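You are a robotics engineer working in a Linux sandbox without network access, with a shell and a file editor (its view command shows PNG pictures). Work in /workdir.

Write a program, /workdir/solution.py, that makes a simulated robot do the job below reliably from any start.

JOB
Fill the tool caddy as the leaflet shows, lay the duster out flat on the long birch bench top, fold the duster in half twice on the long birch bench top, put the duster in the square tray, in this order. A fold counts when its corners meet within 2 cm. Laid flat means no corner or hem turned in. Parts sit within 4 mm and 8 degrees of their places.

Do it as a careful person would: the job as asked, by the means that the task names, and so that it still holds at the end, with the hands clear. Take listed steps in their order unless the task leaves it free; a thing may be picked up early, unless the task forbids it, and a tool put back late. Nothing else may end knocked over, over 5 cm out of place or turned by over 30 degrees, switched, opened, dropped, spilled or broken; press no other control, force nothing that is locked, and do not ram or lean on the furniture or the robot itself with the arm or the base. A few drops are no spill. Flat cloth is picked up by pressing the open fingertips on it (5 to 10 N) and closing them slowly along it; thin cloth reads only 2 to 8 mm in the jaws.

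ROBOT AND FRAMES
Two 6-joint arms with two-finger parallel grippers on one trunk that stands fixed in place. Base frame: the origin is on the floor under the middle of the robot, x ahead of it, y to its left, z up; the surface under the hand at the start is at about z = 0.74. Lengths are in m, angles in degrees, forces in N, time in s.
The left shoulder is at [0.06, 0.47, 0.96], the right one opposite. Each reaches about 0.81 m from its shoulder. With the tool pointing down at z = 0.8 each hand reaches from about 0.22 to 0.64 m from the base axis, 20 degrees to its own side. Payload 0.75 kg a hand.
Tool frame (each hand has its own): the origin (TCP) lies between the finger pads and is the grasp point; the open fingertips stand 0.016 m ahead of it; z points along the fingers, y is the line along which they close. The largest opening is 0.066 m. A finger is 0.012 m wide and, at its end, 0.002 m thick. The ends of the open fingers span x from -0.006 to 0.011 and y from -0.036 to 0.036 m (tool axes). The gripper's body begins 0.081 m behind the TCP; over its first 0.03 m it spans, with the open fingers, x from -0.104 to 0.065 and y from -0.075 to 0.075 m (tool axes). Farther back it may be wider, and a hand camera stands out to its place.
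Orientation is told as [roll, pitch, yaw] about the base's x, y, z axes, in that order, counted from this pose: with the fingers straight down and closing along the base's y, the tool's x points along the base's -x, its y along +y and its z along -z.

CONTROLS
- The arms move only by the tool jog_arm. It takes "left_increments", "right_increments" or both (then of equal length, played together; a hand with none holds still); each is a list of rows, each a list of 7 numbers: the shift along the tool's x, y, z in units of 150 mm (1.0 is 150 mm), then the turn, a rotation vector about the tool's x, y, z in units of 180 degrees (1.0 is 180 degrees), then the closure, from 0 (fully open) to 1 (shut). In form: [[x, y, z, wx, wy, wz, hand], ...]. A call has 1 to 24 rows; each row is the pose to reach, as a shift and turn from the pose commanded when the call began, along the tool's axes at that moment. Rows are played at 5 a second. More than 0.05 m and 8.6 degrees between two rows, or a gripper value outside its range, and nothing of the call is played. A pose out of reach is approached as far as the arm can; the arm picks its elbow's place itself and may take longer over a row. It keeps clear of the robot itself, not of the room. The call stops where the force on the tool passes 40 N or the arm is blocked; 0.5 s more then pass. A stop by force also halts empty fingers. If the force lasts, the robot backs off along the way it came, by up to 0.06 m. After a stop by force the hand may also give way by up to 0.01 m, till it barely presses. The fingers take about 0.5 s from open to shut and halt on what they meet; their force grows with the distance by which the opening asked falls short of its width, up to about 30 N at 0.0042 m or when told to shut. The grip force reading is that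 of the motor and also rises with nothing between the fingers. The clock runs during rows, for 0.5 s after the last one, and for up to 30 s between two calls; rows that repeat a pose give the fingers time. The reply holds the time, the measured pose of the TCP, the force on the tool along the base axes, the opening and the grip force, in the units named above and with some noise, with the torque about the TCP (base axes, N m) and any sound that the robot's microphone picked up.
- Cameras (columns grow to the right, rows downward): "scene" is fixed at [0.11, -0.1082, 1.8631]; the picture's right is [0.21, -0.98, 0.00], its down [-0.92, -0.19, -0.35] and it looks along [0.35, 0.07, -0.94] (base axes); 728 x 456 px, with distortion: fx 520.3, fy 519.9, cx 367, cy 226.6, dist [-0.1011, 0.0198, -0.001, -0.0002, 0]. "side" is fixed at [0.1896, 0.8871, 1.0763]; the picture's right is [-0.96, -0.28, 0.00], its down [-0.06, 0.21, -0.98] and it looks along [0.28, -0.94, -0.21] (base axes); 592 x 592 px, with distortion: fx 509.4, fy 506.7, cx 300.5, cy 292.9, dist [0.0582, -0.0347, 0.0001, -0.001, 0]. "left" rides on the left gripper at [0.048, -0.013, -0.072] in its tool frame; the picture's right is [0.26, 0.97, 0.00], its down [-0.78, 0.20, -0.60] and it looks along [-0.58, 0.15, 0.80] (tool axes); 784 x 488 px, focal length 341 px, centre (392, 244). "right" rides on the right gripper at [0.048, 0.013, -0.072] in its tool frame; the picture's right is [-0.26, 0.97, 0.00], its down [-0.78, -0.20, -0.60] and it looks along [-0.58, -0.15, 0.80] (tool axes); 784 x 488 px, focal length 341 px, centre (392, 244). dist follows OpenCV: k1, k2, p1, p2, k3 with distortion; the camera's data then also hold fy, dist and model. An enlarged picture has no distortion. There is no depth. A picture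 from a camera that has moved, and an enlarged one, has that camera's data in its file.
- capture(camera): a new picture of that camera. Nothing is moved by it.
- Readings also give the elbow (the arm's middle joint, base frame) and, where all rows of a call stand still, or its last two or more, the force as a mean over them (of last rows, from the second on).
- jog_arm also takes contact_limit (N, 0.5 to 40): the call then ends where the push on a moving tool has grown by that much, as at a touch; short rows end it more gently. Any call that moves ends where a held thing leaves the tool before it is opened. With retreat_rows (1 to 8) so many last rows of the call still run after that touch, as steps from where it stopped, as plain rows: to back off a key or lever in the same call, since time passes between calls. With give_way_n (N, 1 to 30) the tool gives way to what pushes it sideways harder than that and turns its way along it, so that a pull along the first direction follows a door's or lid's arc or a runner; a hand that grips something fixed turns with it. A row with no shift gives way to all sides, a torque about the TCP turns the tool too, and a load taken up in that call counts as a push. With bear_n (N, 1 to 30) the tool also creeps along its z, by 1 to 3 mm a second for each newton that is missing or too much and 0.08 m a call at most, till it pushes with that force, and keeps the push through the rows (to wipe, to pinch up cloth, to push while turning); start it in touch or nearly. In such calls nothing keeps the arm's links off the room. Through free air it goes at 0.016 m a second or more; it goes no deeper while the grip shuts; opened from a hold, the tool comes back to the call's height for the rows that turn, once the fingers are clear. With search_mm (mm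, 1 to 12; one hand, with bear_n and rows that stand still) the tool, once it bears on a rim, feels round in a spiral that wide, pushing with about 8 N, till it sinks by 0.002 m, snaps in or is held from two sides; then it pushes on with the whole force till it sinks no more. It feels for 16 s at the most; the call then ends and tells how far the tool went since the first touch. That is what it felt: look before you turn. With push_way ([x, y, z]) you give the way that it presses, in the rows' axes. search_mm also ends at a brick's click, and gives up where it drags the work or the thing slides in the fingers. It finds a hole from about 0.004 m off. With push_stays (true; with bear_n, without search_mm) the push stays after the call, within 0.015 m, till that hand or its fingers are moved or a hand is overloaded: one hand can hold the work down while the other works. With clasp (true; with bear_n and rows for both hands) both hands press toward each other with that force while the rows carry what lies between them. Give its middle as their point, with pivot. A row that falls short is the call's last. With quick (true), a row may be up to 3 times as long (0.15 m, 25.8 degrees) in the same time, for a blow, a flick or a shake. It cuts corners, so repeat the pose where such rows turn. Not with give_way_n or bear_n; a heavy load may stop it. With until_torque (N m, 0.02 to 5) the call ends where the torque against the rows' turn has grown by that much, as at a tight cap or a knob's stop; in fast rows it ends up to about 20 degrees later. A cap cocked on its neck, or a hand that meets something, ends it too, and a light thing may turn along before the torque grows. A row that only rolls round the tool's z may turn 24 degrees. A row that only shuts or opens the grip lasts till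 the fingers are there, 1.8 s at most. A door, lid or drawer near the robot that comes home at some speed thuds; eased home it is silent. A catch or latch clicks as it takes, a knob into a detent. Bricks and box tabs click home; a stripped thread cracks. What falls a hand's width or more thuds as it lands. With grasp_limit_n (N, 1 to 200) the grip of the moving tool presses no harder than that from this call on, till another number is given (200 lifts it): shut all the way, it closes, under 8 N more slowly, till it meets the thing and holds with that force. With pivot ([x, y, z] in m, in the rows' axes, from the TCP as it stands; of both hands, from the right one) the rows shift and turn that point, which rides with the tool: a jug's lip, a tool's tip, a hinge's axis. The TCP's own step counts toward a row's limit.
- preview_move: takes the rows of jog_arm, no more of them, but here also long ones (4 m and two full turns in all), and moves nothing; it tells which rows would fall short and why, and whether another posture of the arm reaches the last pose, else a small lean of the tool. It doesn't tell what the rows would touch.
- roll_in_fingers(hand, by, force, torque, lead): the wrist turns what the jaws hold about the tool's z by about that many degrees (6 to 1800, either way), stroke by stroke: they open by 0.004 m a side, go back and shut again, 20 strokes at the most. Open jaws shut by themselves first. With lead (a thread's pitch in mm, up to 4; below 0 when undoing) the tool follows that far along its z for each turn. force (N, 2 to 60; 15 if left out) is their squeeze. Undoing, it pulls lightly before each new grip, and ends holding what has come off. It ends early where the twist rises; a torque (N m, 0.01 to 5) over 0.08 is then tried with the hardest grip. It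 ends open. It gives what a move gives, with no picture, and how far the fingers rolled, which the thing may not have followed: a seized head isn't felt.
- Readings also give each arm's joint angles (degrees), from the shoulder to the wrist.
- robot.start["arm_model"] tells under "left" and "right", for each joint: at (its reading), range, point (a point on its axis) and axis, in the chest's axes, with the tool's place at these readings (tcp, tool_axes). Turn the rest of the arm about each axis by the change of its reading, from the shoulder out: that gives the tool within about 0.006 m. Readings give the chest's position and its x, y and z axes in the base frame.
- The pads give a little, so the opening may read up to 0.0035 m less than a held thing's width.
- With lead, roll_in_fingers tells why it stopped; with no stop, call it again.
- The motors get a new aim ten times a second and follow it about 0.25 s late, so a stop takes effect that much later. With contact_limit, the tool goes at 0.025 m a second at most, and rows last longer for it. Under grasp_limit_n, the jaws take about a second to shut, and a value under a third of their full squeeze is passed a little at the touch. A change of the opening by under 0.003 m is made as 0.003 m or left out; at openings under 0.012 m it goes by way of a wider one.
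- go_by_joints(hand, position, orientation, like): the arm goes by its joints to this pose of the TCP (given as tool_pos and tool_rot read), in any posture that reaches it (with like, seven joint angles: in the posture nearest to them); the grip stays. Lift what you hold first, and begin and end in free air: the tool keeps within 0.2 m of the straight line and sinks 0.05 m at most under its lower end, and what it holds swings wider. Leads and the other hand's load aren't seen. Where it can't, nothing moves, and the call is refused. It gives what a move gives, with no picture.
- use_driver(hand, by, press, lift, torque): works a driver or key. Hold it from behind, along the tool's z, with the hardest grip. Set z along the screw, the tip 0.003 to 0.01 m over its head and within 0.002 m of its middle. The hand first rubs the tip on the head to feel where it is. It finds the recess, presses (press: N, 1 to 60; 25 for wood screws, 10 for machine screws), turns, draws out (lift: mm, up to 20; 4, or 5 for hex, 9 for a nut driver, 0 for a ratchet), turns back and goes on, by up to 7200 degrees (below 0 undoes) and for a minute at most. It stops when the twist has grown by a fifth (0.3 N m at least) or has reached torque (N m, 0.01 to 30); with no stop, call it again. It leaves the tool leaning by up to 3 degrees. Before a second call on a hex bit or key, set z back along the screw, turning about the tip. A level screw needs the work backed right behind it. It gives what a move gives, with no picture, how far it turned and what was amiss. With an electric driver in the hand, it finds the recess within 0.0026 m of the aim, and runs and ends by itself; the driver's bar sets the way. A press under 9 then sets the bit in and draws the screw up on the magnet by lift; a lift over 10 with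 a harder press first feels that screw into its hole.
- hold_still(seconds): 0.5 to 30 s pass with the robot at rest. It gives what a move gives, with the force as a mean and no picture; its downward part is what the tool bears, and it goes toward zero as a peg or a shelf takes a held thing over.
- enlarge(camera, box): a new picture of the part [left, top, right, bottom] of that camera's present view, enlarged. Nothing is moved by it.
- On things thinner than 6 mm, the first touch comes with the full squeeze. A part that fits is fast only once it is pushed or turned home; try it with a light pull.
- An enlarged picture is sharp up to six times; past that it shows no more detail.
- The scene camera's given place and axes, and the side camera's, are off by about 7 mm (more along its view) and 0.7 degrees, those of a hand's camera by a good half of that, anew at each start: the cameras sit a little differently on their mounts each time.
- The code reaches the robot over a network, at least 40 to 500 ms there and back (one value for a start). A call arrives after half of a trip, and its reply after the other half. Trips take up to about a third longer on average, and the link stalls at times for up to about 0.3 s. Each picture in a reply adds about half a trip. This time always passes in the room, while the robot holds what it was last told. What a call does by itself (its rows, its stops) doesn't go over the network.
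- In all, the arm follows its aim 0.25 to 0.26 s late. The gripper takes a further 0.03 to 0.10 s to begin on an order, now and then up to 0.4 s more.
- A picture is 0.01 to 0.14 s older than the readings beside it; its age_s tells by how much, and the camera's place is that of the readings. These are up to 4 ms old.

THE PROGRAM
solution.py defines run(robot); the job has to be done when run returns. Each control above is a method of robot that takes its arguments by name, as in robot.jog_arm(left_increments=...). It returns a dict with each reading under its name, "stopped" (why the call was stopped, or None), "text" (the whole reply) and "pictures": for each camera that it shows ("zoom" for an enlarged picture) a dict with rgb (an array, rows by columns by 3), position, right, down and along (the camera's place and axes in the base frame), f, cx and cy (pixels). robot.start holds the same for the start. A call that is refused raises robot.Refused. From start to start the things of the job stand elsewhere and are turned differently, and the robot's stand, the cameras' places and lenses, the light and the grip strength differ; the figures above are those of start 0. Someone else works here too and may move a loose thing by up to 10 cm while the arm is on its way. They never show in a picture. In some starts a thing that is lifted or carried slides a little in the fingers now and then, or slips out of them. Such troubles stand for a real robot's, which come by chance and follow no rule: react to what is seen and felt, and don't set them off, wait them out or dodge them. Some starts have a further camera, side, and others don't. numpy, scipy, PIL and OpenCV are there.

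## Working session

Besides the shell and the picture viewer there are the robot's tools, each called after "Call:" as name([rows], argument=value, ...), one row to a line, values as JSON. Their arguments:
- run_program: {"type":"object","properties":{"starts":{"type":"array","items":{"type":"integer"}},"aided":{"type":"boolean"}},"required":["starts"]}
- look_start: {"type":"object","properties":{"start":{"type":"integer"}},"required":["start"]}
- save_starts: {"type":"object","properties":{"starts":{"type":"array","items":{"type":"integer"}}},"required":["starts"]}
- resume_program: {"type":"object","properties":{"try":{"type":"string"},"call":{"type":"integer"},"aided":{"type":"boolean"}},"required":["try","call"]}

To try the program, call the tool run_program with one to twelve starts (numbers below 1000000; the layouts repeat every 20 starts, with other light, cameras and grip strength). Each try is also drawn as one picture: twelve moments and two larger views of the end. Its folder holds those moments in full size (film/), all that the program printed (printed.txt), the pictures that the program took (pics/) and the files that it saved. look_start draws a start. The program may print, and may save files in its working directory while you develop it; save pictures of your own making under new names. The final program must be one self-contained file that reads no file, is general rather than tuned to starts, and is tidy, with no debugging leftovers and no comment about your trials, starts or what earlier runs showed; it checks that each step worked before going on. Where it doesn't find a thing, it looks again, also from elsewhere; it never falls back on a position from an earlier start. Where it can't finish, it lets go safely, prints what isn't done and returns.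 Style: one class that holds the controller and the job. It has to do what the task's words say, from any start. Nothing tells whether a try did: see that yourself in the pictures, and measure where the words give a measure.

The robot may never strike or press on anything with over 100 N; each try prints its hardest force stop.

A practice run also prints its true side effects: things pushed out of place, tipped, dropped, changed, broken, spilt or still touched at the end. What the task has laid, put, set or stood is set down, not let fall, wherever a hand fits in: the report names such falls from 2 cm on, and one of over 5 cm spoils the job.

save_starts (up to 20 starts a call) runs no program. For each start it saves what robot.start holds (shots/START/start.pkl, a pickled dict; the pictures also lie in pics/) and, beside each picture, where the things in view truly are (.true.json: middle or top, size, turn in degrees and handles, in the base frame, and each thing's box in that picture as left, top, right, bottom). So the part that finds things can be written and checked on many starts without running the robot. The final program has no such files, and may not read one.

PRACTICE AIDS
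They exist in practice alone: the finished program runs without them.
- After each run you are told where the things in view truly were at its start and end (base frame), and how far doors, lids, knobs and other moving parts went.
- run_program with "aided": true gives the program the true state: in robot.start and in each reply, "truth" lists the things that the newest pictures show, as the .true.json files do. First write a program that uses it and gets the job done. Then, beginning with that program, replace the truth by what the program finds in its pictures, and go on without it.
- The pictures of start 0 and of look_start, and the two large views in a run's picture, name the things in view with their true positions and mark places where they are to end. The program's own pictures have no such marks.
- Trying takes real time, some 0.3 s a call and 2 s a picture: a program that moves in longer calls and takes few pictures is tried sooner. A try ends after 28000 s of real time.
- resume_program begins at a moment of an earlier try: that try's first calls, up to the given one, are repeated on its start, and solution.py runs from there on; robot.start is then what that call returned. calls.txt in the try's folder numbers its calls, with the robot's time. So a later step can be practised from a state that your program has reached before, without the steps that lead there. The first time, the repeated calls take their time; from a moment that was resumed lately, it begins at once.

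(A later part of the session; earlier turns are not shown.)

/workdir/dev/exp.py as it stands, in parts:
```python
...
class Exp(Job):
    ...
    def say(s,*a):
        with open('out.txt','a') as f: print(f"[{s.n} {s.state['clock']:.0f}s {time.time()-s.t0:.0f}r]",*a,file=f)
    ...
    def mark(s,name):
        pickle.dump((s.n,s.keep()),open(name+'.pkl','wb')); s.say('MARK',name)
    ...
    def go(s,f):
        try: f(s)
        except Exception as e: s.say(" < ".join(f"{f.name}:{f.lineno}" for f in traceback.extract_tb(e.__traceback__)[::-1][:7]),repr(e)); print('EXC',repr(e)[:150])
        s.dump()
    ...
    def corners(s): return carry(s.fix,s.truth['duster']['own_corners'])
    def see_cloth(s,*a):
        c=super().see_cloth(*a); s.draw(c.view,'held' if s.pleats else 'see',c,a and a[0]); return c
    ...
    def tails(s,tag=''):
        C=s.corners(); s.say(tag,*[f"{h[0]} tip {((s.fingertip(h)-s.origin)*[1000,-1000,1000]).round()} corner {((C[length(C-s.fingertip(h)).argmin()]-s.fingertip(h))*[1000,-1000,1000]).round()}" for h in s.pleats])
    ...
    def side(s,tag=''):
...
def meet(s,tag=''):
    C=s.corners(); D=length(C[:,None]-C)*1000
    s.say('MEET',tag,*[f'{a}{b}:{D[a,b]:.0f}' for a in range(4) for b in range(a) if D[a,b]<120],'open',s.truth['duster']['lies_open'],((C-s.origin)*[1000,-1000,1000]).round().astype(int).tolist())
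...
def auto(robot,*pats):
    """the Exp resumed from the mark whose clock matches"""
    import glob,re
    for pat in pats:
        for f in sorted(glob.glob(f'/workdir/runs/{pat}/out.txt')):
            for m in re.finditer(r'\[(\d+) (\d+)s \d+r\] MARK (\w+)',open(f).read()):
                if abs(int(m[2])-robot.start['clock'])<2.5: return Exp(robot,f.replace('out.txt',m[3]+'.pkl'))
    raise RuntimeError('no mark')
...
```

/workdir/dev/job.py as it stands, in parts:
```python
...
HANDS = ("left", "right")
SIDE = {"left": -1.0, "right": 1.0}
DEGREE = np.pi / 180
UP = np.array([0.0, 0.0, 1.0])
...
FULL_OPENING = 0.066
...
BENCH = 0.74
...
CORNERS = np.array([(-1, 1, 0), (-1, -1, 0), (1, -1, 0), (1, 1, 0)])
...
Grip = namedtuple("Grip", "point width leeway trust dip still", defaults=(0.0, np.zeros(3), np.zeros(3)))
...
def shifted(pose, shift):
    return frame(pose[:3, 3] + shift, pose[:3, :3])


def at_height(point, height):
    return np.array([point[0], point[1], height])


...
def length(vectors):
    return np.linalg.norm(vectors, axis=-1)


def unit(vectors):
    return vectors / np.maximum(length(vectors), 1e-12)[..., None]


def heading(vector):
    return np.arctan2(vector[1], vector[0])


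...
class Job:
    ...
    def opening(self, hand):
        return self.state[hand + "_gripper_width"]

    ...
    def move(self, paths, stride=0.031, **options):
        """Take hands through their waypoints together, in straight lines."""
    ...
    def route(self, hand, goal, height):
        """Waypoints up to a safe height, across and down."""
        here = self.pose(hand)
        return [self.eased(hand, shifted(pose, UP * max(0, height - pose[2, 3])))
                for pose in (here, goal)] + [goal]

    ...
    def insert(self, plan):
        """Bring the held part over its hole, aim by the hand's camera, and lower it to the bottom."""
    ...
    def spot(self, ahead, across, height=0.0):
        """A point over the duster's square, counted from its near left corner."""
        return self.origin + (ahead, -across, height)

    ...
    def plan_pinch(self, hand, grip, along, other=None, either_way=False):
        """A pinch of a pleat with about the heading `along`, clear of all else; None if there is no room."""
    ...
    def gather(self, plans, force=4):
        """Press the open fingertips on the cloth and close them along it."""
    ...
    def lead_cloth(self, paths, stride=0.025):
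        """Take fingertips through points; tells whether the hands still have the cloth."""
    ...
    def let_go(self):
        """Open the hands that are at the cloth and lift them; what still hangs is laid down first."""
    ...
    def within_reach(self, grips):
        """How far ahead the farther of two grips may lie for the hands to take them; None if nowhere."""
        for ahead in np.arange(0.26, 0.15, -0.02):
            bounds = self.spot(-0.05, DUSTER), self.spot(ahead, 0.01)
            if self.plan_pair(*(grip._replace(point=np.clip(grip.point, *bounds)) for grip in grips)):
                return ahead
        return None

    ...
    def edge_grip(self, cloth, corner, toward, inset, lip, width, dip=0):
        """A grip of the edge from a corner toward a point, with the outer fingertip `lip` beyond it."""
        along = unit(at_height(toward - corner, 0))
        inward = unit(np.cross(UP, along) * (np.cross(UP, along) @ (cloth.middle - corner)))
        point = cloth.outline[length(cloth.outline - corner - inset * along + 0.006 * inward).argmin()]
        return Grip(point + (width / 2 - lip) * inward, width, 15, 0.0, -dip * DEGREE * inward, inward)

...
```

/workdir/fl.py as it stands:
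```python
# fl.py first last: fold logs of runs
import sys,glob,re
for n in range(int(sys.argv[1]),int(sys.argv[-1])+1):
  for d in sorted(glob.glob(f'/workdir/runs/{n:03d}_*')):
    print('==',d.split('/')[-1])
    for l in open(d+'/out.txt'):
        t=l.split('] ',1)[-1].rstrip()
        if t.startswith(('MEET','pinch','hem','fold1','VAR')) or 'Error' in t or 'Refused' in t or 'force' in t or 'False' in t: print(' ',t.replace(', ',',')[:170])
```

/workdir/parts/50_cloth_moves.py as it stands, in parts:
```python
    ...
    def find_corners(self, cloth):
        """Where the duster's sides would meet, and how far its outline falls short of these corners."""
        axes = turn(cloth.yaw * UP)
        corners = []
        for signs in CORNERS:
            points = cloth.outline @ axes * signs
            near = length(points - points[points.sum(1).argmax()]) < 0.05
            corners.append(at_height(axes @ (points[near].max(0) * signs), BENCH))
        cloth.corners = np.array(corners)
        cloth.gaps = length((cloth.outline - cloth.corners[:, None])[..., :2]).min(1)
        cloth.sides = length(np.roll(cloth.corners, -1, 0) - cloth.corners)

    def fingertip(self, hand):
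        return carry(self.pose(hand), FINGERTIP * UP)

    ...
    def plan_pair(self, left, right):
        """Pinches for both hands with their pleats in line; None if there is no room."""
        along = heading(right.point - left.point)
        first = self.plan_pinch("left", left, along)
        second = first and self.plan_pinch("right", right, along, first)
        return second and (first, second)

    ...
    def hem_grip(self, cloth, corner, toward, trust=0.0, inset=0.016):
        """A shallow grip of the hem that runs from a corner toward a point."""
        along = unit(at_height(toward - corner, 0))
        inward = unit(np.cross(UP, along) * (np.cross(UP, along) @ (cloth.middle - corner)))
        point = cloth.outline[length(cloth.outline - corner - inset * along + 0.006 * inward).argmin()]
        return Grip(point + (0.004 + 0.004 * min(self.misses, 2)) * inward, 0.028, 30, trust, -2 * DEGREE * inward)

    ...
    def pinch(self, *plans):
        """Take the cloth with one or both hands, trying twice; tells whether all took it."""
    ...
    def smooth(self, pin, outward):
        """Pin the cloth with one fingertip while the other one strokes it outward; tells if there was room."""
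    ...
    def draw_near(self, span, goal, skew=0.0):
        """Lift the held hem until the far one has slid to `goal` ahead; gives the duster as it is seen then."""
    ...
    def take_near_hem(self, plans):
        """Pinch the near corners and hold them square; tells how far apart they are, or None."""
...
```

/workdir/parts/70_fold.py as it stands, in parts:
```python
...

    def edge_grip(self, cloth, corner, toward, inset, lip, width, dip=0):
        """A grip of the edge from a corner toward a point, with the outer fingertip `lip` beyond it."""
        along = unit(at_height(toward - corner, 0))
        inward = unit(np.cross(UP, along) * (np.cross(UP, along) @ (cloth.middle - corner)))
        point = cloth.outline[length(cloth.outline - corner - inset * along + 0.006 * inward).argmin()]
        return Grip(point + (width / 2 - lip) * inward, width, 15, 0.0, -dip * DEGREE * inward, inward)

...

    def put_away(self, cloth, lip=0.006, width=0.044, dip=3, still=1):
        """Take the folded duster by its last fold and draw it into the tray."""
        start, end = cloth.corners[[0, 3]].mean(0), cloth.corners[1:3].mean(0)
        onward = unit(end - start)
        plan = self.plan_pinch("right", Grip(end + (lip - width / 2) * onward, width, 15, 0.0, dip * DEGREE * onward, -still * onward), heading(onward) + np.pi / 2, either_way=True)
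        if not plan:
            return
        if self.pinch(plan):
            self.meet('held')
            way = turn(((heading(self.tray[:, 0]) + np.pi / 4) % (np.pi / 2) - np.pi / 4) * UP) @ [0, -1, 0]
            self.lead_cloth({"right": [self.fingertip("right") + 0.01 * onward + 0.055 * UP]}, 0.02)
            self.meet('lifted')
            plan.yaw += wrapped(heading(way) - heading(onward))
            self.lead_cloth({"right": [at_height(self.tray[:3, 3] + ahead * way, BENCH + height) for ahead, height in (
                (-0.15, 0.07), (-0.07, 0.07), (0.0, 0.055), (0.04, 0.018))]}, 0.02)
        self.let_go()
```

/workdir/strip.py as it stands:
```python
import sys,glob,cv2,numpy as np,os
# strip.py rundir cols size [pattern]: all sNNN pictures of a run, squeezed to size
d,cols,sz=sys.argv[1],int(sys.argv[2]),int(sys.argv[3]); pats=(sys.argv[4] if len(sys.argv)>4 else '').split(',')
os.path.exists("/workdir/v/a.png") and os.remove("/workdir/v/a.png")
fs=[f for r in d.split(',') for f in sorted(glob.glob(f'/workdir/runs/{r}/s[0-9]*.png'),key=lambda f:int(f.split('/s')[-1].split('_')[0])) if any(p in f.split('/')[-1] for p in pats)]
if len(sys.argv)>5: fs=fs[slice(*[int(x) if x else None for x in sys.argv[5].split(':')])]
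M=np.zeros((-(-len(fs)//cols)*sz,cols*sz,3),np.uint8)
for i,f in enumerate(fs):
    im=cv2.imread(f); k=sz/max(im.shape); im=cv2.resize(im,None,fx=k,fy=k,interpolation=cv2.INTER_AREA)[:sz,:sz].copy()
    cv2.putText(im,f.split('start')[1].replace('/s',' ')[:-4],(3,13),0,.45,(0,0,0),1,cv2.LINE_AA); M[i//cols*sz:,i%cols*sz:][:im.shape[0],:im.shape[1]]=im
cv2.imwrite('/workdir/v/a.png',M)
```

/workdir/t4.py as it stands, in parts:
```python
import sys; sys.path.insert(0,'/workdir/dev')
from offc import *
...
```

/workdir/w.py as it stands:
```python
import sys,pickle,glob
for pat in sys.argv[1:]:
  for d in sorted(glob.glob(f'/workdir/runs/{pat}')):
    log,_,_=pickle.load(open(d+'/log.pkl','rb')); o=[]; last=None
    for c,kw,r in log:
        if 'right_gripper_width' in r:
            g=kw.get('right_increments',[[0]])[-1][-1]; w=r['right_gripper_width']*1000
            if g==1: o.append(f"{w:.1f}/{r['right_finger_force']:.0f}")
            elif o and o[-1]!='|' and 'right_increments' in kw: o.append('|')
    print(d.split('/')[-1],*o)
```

```bash
cd /workdir; python fl.py 42 43; python w.py 042* 043*; python strip.py 042_start0,043_start13 8 250 "see,fold2"
```

```text
== 042_start0
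  pinch left corner 3 29 lean 7/0 w 1.8
  pinch right corner 0 33 lean 0/0 w 1.6
  hems [37.  36.7]
  fold1 l tip [152.  41.   9.] corner [-14. -23.  -1.] r tip [150. 258.   5.] corner [-14.  29.   3.]
  MEET raw1 10:55 32:62 open 0.47 [[136,293,9],[190,292,1],[184,-3,1],[125,12,11]]
  MEET s 10:55 32:65 open 0.46 [[135,289,8],[190,290,1],[187,-6,1],[124,7,8]]
  MEET s 10:54 32:67 open 0.46 [[134,283,8],[188,285,1],[187,-9,1],[122,4,11]]
  MEET s 10:45 32:67 open 0.46 [[159,282,3],[204,279,1],[186,-10,1],[121,3,10]]
  MEET s 10:44 32:67 open 0.46 [[158,277,3],[202,276,1],[186,-11,1],[121,2,11]]
  pinch right corner 0 18 lean 0/180 w 1.8
  MEET pinched 10:53 32:66 open 0.42 [[133,257,18],[176,283,1],[183,-7,1],[119,8,9]]
  hem 36
  MEET raw2 10:116 20:68 30:23 31:100 32:67 open 0.23 [[118,-4,25],[105,110,8],[182,-3,1],[117,11,7]]
  MEET s 20:56 30:32 31:101 32:68 open 0.25 [[132,-18,5],[103,110,10],[186,-2,1],[119,11,3]]
  MEET f2 20:56 30:33 31:98 32:68 open 0.25 [[130,-18,3],[104,109,9],[184,-2,1],[117,12,3]]
  pinch right corner 1 38 lean 3/0 w 2.4
  MEET held 20:57 30:30 31:94 32:69 open 0.21 [[123,-25,4],[108,97,6],[179,-14,1],[112,3,5]]
  MEET lifted 10:113 20:58 30:29 31:89 32:68 open 0.17 [[121,6,4],[107,106,55],[178,17,1],[112,34,3]]
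  MEET end 20:52 30:29 31:94 32:70 open 0.23 [[129,357,11],[107,475,11],[180,362,5],[113,381,10]]
== 043_start13
  pinch left corner 3 35 lean 0/0 w 1.8
  pinch right corner 0 30 lean 14/0 w 1.8
  hems [33.1 33.4]
  fold1 l tip [163.  37.   6.] corner [ -1. -30.  -4.] r tip [168. 247.  13.] corner [18. 28.  7.]
  MEET raw1 10:16 32:30 open 0.5 [[194,282,16],[193,286,1],[190,-7,1],[167,6,14]]
  MEET s 10:16 32:25 open 0.5 [[194,280,16],[193,286,1],[191,-6,1],[174,6,14]]
  MEET s 10:16 32:22 open 0.5 [[195,280,16],[193,286,1],[184,-7,1],[172,4,15]]
  MEET s 10:12 32:22 open 0.5 [[198,282,11],[193,285,1],[184,-7,1],[172,4,15]]
  MEET s 10:11 32:21 open 0.5 [[194,281,11],[190,281,1],[184,-7,1],[173,4,15]]
  pinch right corner 0 56 lean 0/-180 w 2.0
  MEET pinched 10:19 32:21 open 0.46 [[174,282,2],[177,263,1],[184,-7,1],[173,4,15]]
  hem 26
  MEET raw2 20:13 30:20 31:114 32:11 open 0.27 [[190,-15,10],[120,98,6],[184,-7,1],[180,1,6]]
  MEET s 20:11 30:21 31:113 32:10 open 0.28 [[197,-14,3],[128,100,5],[191,-5,1],[187,4,3]]
  MEET f2 20:11 30:20 31:112 32:10 open 0.27 [[193,-11,1],[126,102,5],[185,-3,1],[182,6,2]]
  pinch right corner 1 33 lean 3/0 w 2.5
  MEET held 20:12 21:120 30:22 31:110 32:9 open 0.24 [[197,-12,1],[123,97,5],[190,-2,1],[185,6,2]]
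  MEET lifted 10:116 20:11 21:106 30:21 31:97 32:10 open 0.19 [[191,23,1],[125,104,52],[184,32,1],[179,39,3]]
  MEET end 20:14 30:17 31:108 32:21 open 0.26 [[199,353,10],[137,460,8],[189,344,5],[186,364,10]]
042_start0 1.6/30 1.6/30 1.6/30 1.6/30 1.6/30 1.6/30 | 1.8/30 1.8/30 1.8/30 1.8/30 1.8/30 1.8/30 1.8/29 | 10.4/23 2.4/28 2.4/27 2.4/28 |
043_start13 2.0/33 1.8/33 1.8/33 1.8/33 1.8/34 1.8/33 | 2.0/33 2.0/33 2.0/33 2.0/32 2.0/33 2.0/33 2.0/33 | 3.7/24 2.5/20 2.5/19 2.5/19 |
```

View /workdir/v/a.png

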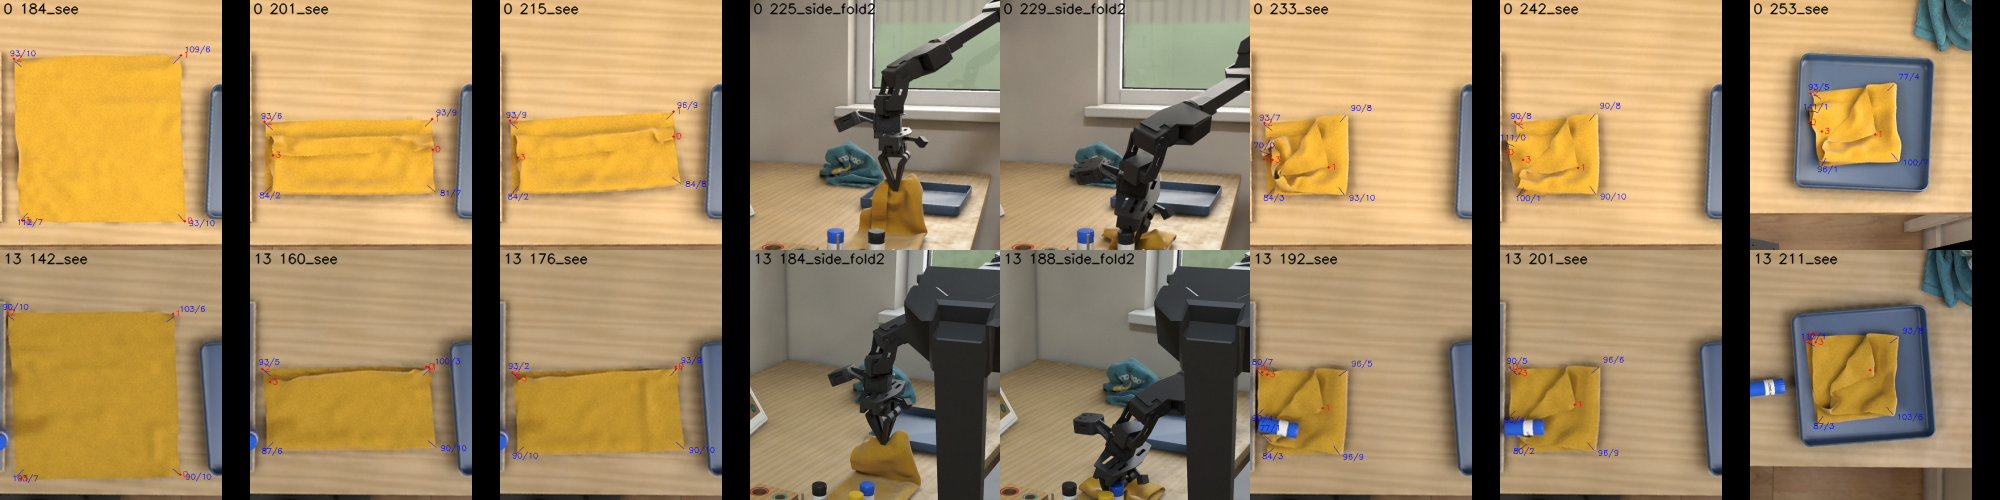

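```bash
cd /workdir && cat > solution.py <<'E'
import sys; sys.path.insert(0,'/workdir/dev')
from exp import *
SETS=[(.003,.04,3.5,.5),(.005,.036,3.5,1),(-.002,.04,0,0),(.003,.04,3.5,0),(.005,.036,5,1),(-.002,.04,2,0),(.003,.04,2,.5)]
def main(s):
    s.squeeze=25
    for k in range(14):
        lip,w,dip,still=SETS[k%7]
        c=s.see_cloth(); on=unit(c.corners[3]-c.corners[2])
        g=s.edge_grip(c,c.corners[2],c.corners[1],.06+.01*(k%3),lip,w,dip); g=g._replace(still=g.still*still)
        p=s.plan_pinch('right',g,heading(on)+np.pi/2,either_way=True)
        if not p: s.say('MEET noplan'); continue
        C0=s.corners(); s.pleats={'right':p}; s.closure['right']=1-w/FULL_OPENING
        s.move({'right':s.route('right',shifted(p.pose,.05*UP),.85)}); s.gather([p]); w0=s.opening('right'); C1=s.corners()
        s.lead_cloth({'right':[p.point+.05*on+.09*UP]}); C2=s.corners(); w1=s.opening('right')
        s.lead_cloth({'right':[p.point+.01*on+.03*UP,at_height([p.point[0],s.spot(0,.262)[1]],BENCH+.01)]}); s.let_go()
        C3=s.corners()
        s.say('MEET',SETS[k%7],f'w {w0*1000:.1f} {w1*1000:.1f}','shift',((C1-C0)@on*1000).round().astype(int),'z',((C2[:2,2]-BENCH)*1000).round().astype(int),'pair',((C3[0]-C3[1])*1000).round().astype(int))
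def run(robot): auto(robot,'036_*').go(main)
E
```

```text
(no output)
```

Call:
resume_program(try="runs/036_start0", call=211, aided=true)

```text
start 0: the program ran to its end; ended at 814 s after 129 calls; force stops 0; side effects: none; picture: runs/044_start0/film.png
truly, at the start (base frame, m): parts tube middle [0.394, 0.044, 0.783], turned 16.0 degrees; parts tube middle [0.456, 0.061, 0.783], turned 40.0 degrees; parts tube middle [0.456, 0.205, 0.783], turned 17.0 degrees; parts tube middle [0.387, 0.169, 0.783], turned -112.0 degrees; gear oil dropper middle [0.342, 0.16, 0.789], turned -168.0 degrees; round pin punch middle [0.43, 0.13, 0.791], turned -90.0 degrees; duster middle [0.494, -0.188, 0.756], its own corners [[0.578, -0.139, 0.741], [0.59, -0.223, 0.748], [0.405, -0.196, 0.741], [0.432, -0.128, 0.741]], 27% lying open; long birch bench top top [0.67, -0.16, 0.74], turned -90.0 degrees; square tray top [0.413, -0.469, 0.744], turned -93.0 degrees; tool caddy middle [0.535, 0.13, 0.766], turned -90.0 degrees; caddy board middle [0.45, 0.13, 0.744], turned -90.0 degrees
truly, at the end (base frame, m): parts tube middle [0.393, 0.045, 0.783], turned 15.0 degrees; parts tube middle [0.456, 0.061, 0.783], turned 43.0 degrees; parts tube middle [0.456, 0.206, 0.783], turned 17.0 degrees; parts tube middle [0.387, 0.17, 0.783], turned -112.0 degrees; gear oil dropper middle [0.342, 0.161, 0.789], turned -168.0 degrees; round pin punch middle [0.43, 0.131, 0.791], turned -90.0 degrees; duster middle [0.459, -0.223, 0.749], its own corners [[0.465, -0.191, 0.742], [0.47, -0.304, 0.741], [0.519, -0.09, 0.741], [0.496, -0.103, 0.753]], 35% lying open; long birch bench top top [0.67, -0.16, 0.74], turned -90.0 degrees; square tray top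 [0.413, -0.469, 0.744], turned -93.0 degrees; square tray middle [0.413, -0.469, 0.752], turned -93.0 degrees; teal t-shirt middle [0.643, -0.661, 0.772], its own corners (two of the hem, then the upper outer ends) [[0.564, -0.665, 0.741], [0.636, -0.657, 0.741], [0.692, -0.759, 0.741], [0.588, -0.584, 0.741]], the middle of its top edge [0.727, -0.683, 0.745], 21% lying open; tool caddy middle [0.535, 0.13, 0.766], turned -90.0 degrees; caddy board middle [0.45, 0.131, 0.744], turned -90.0 degrees; caddy leaflet middle [0.856, -0.034, 0.873], turned -97.0 degrees
```

```bash
cd /workdir; python fl.py 44 | grep -v pinch; python strip.py 044_start0 7 280 "see"
```

```text
== 044_start0
  MEET (0.003,0.04,3.5,0.5) w 2.2 2.2 shift [16 15 -2 -3] z [115 113] pair [0 5 5]
  MEET (0.005,0.036,3.5,1) w 2.2 2.2 shift [30 14 -7 -7] z [122 109] pair [-9  7  4]
  MEET (-0.002,0.04,0,0) w 2.0 2.0 shift [ -9  -9 -10 -10] z [107  77] pair [-11   6   5]
  MEET (0.003,0.04,3.5,0) w 2.0 2.0 shift [  5  -4 -12 -11] z [115  85] pair [-9 16  8]
  MEET (0.005,0.036,5,1) w 2.2 2.2 shift [ 8 11  2  1] z [103  85] pair [-4 19  5]
  MEET (-0.002,0.04,2,0) w 2.2 2.2 shift [-14 -10 -14 -17] z [83 61] pair [ 3 60  1]
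  MEET (0.003,0.04,2,0.5) w 2.2 2.2 shift [-3 12  0 -1] z [87 75] pair [ 7 56  1]
  MEET noplan
  MEET noplan
  MEET (-0.002,0.04,0,0) w 2.2 2.2 shift [-8  1 -9 -9] z [94 78] pair [21 46 29]
  MEET (0.003,0.04,3.5,0) w 2.2 2.2 shift [  8  17 -12 -11] z [ 2 88] pair [-31 114   0]
  MEET (0.005,0.036,5,1) w 2.2 2.2 shift [16 31 13 13] z [  3 103] pair [-34 112  -9]
  MEET (-0.002,0.04,2,0) w 2.4 2.4 shift [3 6 1 1] z [ 2 78] pair [-31 123   1]
  MEET (0.003,0.04,2,0.5) w 2.2 2.2 shift [ -4  23 -12 -12] z [ 4 81] pair [ -6 113   1]
```

View /workdir/v/a.png

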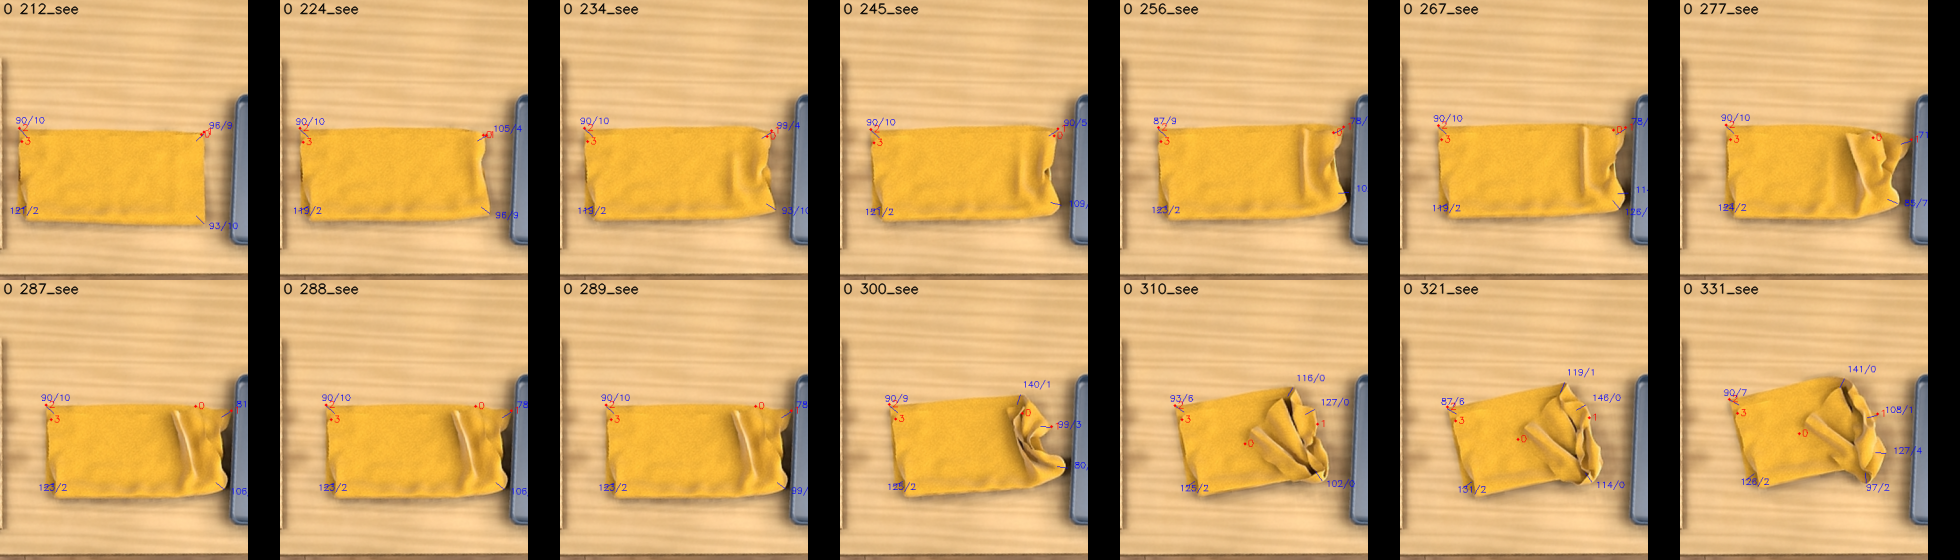

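```bash
cd /workdir && python - <<'E'
p='parts/50_cloth_moves.py'; s=open(p).read()
s=s.replace('''        corners = []
        for signs in CORNERS:
            points = cloth.outline @ axes * signs
            near = length(points - points[points.sum(1).argmax()]) < 0.05
            corners.append(at_height(axes @ (points[near].max(0) * signs), BENCH))
        cloth.corners = np.array(corners)
''','''        corners, ends = [], []
        for signs in CORNERS:
            points = cloth.outline @ axes * signs
            near = length(points - points[points.sum(1).argmax()]) < 0.05
            corners.append(at_height(axes @ (points[near].max(0) * signs), BENCH))
            ends.append(at_height(cloth.outline[points.sum(1) > points.sum(1).max() - 0.002].mean(0), BENCH))
        cloth.corners, cloth.ends = np.array(corners), np.array(ends)
''')
open(p,'w').write(s)
p='parts/70_fold.py'; s=open(p).read()
a=s.index("    def edge_grip"); b=s.index("    def put_away")
s=s[:a]+'''    def edge_grip(self, cloth, corner, toward, inset, lip, width, dip=0, still=0.5):
        """A grip of the edge from a corner toward a point, with the outer fingertip `lip` beyond it."""
        along = unit(at_height(toward - corner, 0))
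        inward = unit(np.cross(UP, along) * (np.cross(UP, along) @ (cloth.middle - corner)))
        point = cloth.outline[length(cloth.outline - corner - inset * along + 0.006 * inward).argmin()]
        return Grip(point + (width / 2 - lip) * inward, width, 15, 0.0, -dip * DEGREE * inward, still * inward)

    def fold_away(self, cloth, inset=0.036, lip=0.007, width=0.028, dip=2):
        """Take the near hem, draw the far half within reach, and lay the hem on the far one."""
        plans = self.plan_pair(*(self.edge_grip(cloth, *cloth.ends[pair], inset, lip, width, dip) for pair in ([0, 1], [1, 0])))
        goal = self.within_reach([self.hem_grip(cloth, *cloth.corners[pair]) for pair in ([3, 2], [2, 3])])
        sides = length(cloth.ends[:2] - cloth.ends[:1:-1])
        self.say('hem sides', sides * 1000, ((cloth.ends - self.origin)[:, :2] * [1000, -1000]).round().astype(int).tolist()); self.meet('flat')
        span = plans and self.take_near_hem(plans)
        if span and self.lead_cloth({plan.hand: [plan.point + (-0.008, 0, 0.012)] for plan in plans}):
            far_right, far_left = self.see_cloth().ends[2:]
            onward = np.cross(UP, unit(far_right - far_left))
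            hems = sides - [(end - self.fingertip(hand)) @ onward for hand, end in zip(HANDS, (far_left, far_right))]
            self.say('hems', hems * 1000)
            cloth = self.draw_near(span, min(goal or 0.16, 0.19), np.diff(hems - sides)[0])
            if cloth:
                far_right, far_left = cloth.ends[2:]
                along = unit(far_right - far_left)
                onward = np.cross(UP, along)
                self.lead_cloth({hand: [(far_left + far_right) / 2 + SIDE[hand] * span / 2 * along
                                        - (hem + short) * onward + height * UP
                                        for short, height in ((0.14, 0.11), (0.095, 0.1), (0.04, 0.062),
                                                              (0.002, 0.02), (-0.004, 0.009))]
                                 for hand, hem in zip(HANDS, hems)}, 0.015)
                self.tails('fold1')
        self.let_go()
        cloth = self.see_cloth(); self.meet('raw1')
        for own, other in ((3, 2), (2, 3)):
            inward = unit(cloth.corners[other] - cloth.corners[own])
            back = unit(cloth.corners[3 - own] - cloth.corners[own])
            self.say('SMOOTH', self.smooth(cloth.corners[own] + 0.056 * back + inset * inward, -back)); self.meet('s')
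            self.say('SMOOTH', self.smooth(cloth.corners[own] + 0.038 * back + 0.038 * inward, -unit(back + inward))); self.meet('s')

    def fold_across(self, cloth, inset=0.065, lip=0.004, width=0.04, dip=3.5):
        """Take the middle of the strip's right end and lay it on the left end."""
        far_right, far_left = cloth.corners[2:]
        onward = unit(far_left - far_right)
        inward = np.cross(UP, onward)
        grip = self.edge_grip(cloth, far_right, cloth.corners[1], inset, lip, width, dip)
        plan = self.plan_pinch("right", grip, heading(onward) + np.pi / 2, either_way=True)
        if not plan:
            return
        if self.pinch(plan):
            self.meet('pinched')
            self.lead_cloth({"right": [plan.point - 0.008 * onward + 0.012 * UP]})
            cloth = self.see_cloth()
            hem = length(far_left - far_right) - (cloth.corners[3] - self.fingertip("right")) @ onward
            self.say('hem', round(hem * 1000))
            end = cloth.corners[3] + inset * inward - (hem - 0.004) * onward
            self.lead_cloth({"right": [end - short * onward + height * UP for short, height in (
                (0.19, 0.04), (0.15, 0.085), (0.11, 0.095))]}, 0.015)
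            self.side('fold2')
            for short, height, tilt in ((0.07, 0.08, 20), (0.025, 0.05, 30), (0.0, 0.014, 30)):
                plan.tilt = tilt * DEGREE * np.cross(UP, onward)
                self.lead_cloth({"right": [end - short * onward + height * UP]}, 0.015)
            self.side('fold2')
        self.let_go()
        cloth = self.see_cloth(); self.meet('raw2')
        self.say('SMOOTH', self.smooth(cloth.corners[[0, 3]].mean(0) - 0.06 * onward, onward)); self.meet('s')
        self.say('SMOOTH', self.smooth(cloth.corners[3] - 0.04 * onward + 0.04 * inward, unit(onward - inward)))

'''+s[b:]
open(p,'w').write(s)
E
python build.py
cat > solution.py <<'E'
import sys; sys.path.insert(0,'/workdir/dev')
from exp import *
def main(s):
    s.sides=True; s.squeeze=25
    c=s.see_cloth()
    s.say('FOLDA'); s.fold_away(c); c=s.see_cloth(); s.mark('f1')
    s.say('FOLDB'); s.fold_across(c); c=s.see_cloth(); s.mark('f2'); s.meet('f2')
    s.say('PUT'); s.put_away(c); c=s.see_cloth(s.tray[:3,3],.2); s.mark('end'); s.meet('end')
def run(robot): auto(robot,'034_*').go(main)
E
```

```text
1568 lines
```

Call:
resume_program(try="runs/034_start0", call=183, aided=true)

```text
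start 0: the program ran to its end; ended at 622 s after 68 calls; force stops 0; side effects: none; picture: runs/045_start0/film.png
truly, at the start (base frame, m): parts tube middle [0.394, 0.044, 0.783], turned 16.0 degrees; parts tube middle [0.456, 0.061, 0.783], turned 40.0 degrees; parts tube middle [0.456, 0.205, 0.783], turned 17.0 degrees; parts tube middle [0.387, 0.169, 0.783], turned -112.0 degrees; gear oil dropper middle [0.342, 0.16, 0.789], turned -168.0 degrees; round pin punch middle [0.43, 0.13, 0.791], turned -90.0 degrees; duster middle [0.494, -0.188, 0.756], its own corners [[0.578, -0.139, 0.741], [0.59, -0.223, 0.748], [0.405, -0.196, 0.741], [0.432, -0.128, 0.741]], 27% lying open; long birch bench top top [0.67, -0.16, 0.74], turned -90.0 degrees; square tray top [0.413, -0.469, 0.744], turned -93.0 degrees; tool caddy middle [0.535, 0.13, 0.766], turned -90.0 degrees; caddy board middle [0.45, 0.13, 0.744], turned -90.0 degrees
truly, at the end (base frame, m): parts tube middle [0.393, 0.045, 0.783], turned 15.0 degrees; parts tube middle [0.456, 0.061, 0.783], turned 43.0 degrees; parts tube middle [0.456, 0.206, 0.783], turned 17.0 degrees; parts tube middle [0.387, 0.17, 0.783], turned -112.0 degrees; gear oil dropper middle [0.342, 0.161, 0.789], turned -168.0 degrees; round pin punch middle [0.43, 0.131, 0.791], turned -90.0 degrees; duster middle [0.418, -0.444, 0.748], its own corners [[0.49, -0.386, 0.75], [0.48, -0.393, 0.757], [0.49, -0.363, 0.745], [0.479, -0.363, 0.755]], 26% lying open; long birch bench top top [0.67, -0.16, 0.74], turned -90.0 degrees; square tray top [0.413, -0.469, 0.744], turned -93.0 degrees
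```

Call:
resume_program(try="runs/034_start1", call=206, aided=true)

```text
start 1: the program ran to its end; ended at 773 s after 69 calls; force stops 0; side effects: none; picture: runs/046_start1/film.png
truly, at the start (base frame, m): parts tube middle [0.434, 0.011, 0.783], turned -151.0 degrees; parts tube middle [0.343, -0.004, 0.783], turned -90.0 degrees; parts tube middle [0.396, 0.151, 0.783], turned -112.0 degrees; parts tube middle [0.347, 0.077, 0.783], turned -90.0 degrees; gear oil dropper middle [0.441, 0.16, 0.789], turned -109.0 degrees; round pin punch middle [0.43, 0.08, 0.791], turned -90.0 degrees; duster middle [0.527, -0.223, 0.756], its own corners [[0.594, -0.164, 0.741], [0.623, -0.238, 0.744], [0.456, -0.223, 0.741], [0.489, -0.136, 0.741]], 26% lying open; long birch bench top top [0.67, -0.21, 0.74], turned -90.0 degrees; square tray top [0.397, -0.528, 0.744], turned -92.0 degrees; caddy board middle [0.45, 0.08, 0.744], turned -90.0 degrees; tool caddy middle [0.535, 0.08, 0.766], turned -90.0 degrees
truly, at the end (base frame, m): parts tube middle [0.434, 0.011, 0.783], turned -149.0 degrees; parts tube middle [0.343, -0.004, 0.783], turned -90.0 degrees; parts tube middle [0.396, 0.151, 0.783], turned -112.0 degrees; parts tube middle [0.347, 0.077, 0.783], turned -91.0 degrees; gear oil dropper middle [0.441, 0.16, 0.789], turned -109.0 degrees; round pin punch middle [0.43, 0.08, 0.791], turned -90.0 degrees; duster middle [0.391, -0.499, 0.749], its own corners [[0.445, -0.419, 0.752], [0.467, -0.439, 0.756], [0.457, -0.424, 0.745], [0.451, -0.427, 0.746]], 27% lying open; long birch bench top top [0.67, -0.21, 0.74], turned -90.0 degrees; square tray top [0.397, -0.528, 0.744], turned -92.0 degrees
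```

Call:
resume_program(try="runs/034_start4", call=109, aided=true)

```text
start 4: the program ran to its end; ended at 350 s after 36 calls; force stops 0; side effects: none; picture: runs/047_start4/film.png
truly, at the start (base frame, m): parts tube middle [0.405, 0.023, 0.783], turned -36.0 degrees; parts tube middle [0.351, 0.062, 0.783], turned 54.0 degrees; parts tube middle [0.3, 0.126, 0.783], turned -140.0 degrees; parts tube middle [0.406, 0.171, 0.783], turned -21.0 degrees; gear oil dropper middle [0.312, 0.194, 0.789], turned 117.0 degrees; round pin punch middle [0.38, 0.13, 0.791], turned -90.0 degrees; duster middle [0.465, -0.205, 0.756], its own corners [[0.542, -0.164, 0.741], [0.552, -0.248, 0.743], [0.377, -0.19, 0.741], [0.427, -0.111, 0.741]], 26% lying open; long birch bench top top [0.62, -0.16, 0.74], turned -90.0 degrees; square tray top [0.38, -0.457, 0.744], turned -95.0 degrees; caddy board middle [0.4, 0.13, 0.744], turned -90.0 degrees; tool caddy middle [0.485, 0.13, 0.766], turned -90.0 degrees
truly, at the end (base frame, m): parts tube middle [0.405, 0.023, 0.783], turned -35.0 degrees; parts tube middle [0.351, 0.062, 0.783], turned 54.0 degrees; parts tube middle [0.3, 0.126, 0.783], turned -140.0 degrees; parts tube middle [0.406, 0.171, 0.783], turned -21.0 degrees; gear oil dropper middle [0.312, 0.194, 0.789], turned 117.0 degrees; round pin punch middle [0.38, 0.13, 0.791], turned -90.0 degrees; duster middle [0.391, -0.192, 0.743], its own corners [[0.448, -0.04, 0.743], [0.437, -0.042, 0.741], [0.472, -0.33, 0.741], [0.47, -0.325, 0.757]], 49% lying open; long birch bench top top [0.62, -0.16, 0.74], turned -90.0 degrees; square tray top [0.38, -0.457, 0.744], turned -95.0 degrees; caddy board middle [0.4, 0.13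, 0.744], turned -90.0 degrees
```

```bash
cd /workdir; python fl.py 45 47;  python strip.py 045_start0,046_start1,047_start4 8 250 "see,fold2"
```

```text
== 045_start0
  hem sides [279.7 288. ] [[12,10],[11,296],[299,286],[291,-3]]
  MEET flat open 0.97 [[10,296,1],[302,289,1],[295,-5,1],[10,10,1]]
  pinch left corner 3 40 lean 7/0 w 1.6
  pinch right corner 0 43 lean 7/15 w 1.6
  hems [6.2 7.2]
  fold1 l tip [185.  33.   9.] corner [  2. -27.   5.] r tip [181. 246.   5.] corner [ 2. 13. 24.]
  MEET raw1 10:22 32:17 open 0.5 [[213,268,7],[200,285,1],[198,-9,1],[188,2,9]]
  MEET s 10:22 32:12 open 0.51 [[213,268,7],[200,285,1],[199,-10,1],[190,-3,6]]
  MEET s 10:22 32:15 open 0.5 [[213,265,6],[200,282,1],[197,-13,1],[189,-10,13]]
  MEET s 10:19 32:15 open 0.5 [[212,265,4],[199,280,1],[197,-13,1],[189,-10,13]]
  MEET s 10:19 32:15 open 0.49 [[210,262,4],[197,277,1],[198,-13,1],[189,-10,13]]
  pinch right corner 1 41 lean 3/180 w 1.8
  MEET pinched 10:22 32:15 open 0.47 [[199,269,26],[177,271,26],[198,-9,1],[189,-7,13]]
  hem 28
  MEET raw2 10:18 20:14 21:19 30:15 31:7 32:13 open 0.27 [[204,8,7],[190,2,15],[202,-4,1],[193,-1,10]]
  MEET s 10:17 20:15 21:20 30:16 31:9 32:12 open 0.26 [[214,17,7],[201,11,17],[211,4,1],[203,6,10]]
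  MEET f2 10:15 20:13 21:14 30:17 31:5 32:12 open 0.26 [[210,20,3],[199,15,12],[206,8,1],[198,11,10]]
  pinch right corner 0 143 lean 3/0 w 6.4
  MEET held 10:13 20:12 21:12 30:17 31:5 32:13 open 0.22 [[209,18,4],[199,13,10],[206,7,1],[196,9,9]]
  MEET lifted 10:11 20:20 21:24 30:23 31:21 32:13 open 0.2 [[208,41,5],[198,44,9],[205,22,1],[196,23,10]]
  MEET end 10:14 20:24 21:34 30:26 31:30 32:15 open 0.26 [[200,366,10],[190,373,17],[200,343,5],[189,343,15]]
== 046_start1
  hem sides [283.3 277.5] [[-14,-1],[-2,278],[275,275],[269,-15]]
  MEET flat open 0.97 [[-4,278,1],[280,268,6],[270,-17,1],[-13,-4,10]]
  pinch left corner 3 24 lean 14/-15 w 2.6
  pinch right corner 0 41 lean 2/0 w 1.8
  hems [18.4 18.9]
  fold1 l tip [129.  56.  11.] corner [ -0. -20.   9.] r tip [119. 266.   7.] corner [11. 37.  4.]
  MEET raw1 10:13 32:11 open 0.5 [[130,305,6],[142,299,7],[147,15,1],[140,23,3]]
  MEET s 10:13 32:8 open 0.51 [[130,304,6],[142,298,7],[148,14,1],[143,20,2]]
  MEET s 10:13 32:7 open 0.5 [[130,304,6],[142,298,7],[146,14,1],[140,18,2]]
  MEET s 10:14 32:7 open 0.5 [[130,305,7],[143,300,3],[146,14,1],[140,18,2]]
  MEET s 10:14 32:7 open 0.5 [[130,302,7],[143,299,2],[146,14,1],[140,18,2]]
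  pinch right corner 0 53 lean 3/180 w 3.3
  MEET pinched 10:14 32:8 open 0.47 [[121,295,32],[131,298,22],[146,16,1],[140,21,2]]
  hem 28
  MEET raw2 10:16 20:20 21:20 30:18 31:19 32:7 open 0.26 [[136,20,14],[146,31,21],[149,28,1],[143,32,2]]
  MEET s 10:14 20:16 21:14 30:15 31:13 32:6 open 0.25 [[142,11,6],[150,20,14],[154,21,1],[149,24,2]]
  MEET f2 10:17 20:16 21:11 30:15 31:13 32:6 open 0.26 [[143,11,5],[157,18,11],[155,21,1],[150,24,2]]
  pinch right corner 3 148 lean 3/0 w 9.7
  MEET held 10:16 20:15 21:11 30:15 31:13 32:6 open 0.24 [[144,3,5],[157,10,11],[155,13,1],[150,16,2]]
  MEET lifted 10:24 20:15 21:15 30:15 31:14 32:6 open 0.21 [[141,29,7],[156,47,12],[152,38,1],[147,42,2]]
  MEET end 10:30 20:15 21:21 30:12 31:22 32:7 open 0.27 [[152,349,12],[174,369,16],[164,354,5],[158,357,6]]
== 047_start4
  hem sides [286.8 279.7] [[13,11],[5,293],[283,321],[298,42]]
  MEET flat open 0.96 [[9,10,4],[295,43,17],[284,324,1],[3,295,1]]
  pinch left corner 0 33 lean 7/0 w 1.7
  pinch right corner 3 27 lean 7/15 w 1.7
  hems [16.2 13.2]
  fold1 l tip [142.  75.   7.] corner [  6. -32.   9.] r tip [141. 285.   5.] corner [-24.  20.   4.]
  MEET raw1 10:12 32:37 open 0.48 [[151,37,5],[140,36,1],[176,326,1],[159,311,30]]
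  MEET s 10:12 32:37 open 0.5 [[152,29,3],[140,29,1],[177,319,1],[159,305,30]]
  MEET s 10:11 32:37 open 0.5 [[151,26,3],[140,28,1],[177,317,1],[159,303,30]]
  MEET s 10:11 32:17 open 0.49 [[151,26,3],[140,28,1],[175,317,1],[172,311,17]]
  MEET s 10:11 32:17 open 0.49 [[151,26,3],[140,28,1],[173,317,1],[171,312,17]]
  MEET f2 10:11 32:17 open 0.49 [[151,26,3],[140,28,1],[173,317,1],[171,312,17]]
  MEET end 10:11 32:17 open 0.49 [[151,26,3],[140,28,1],[173,317,1],[171,312,17]]
```

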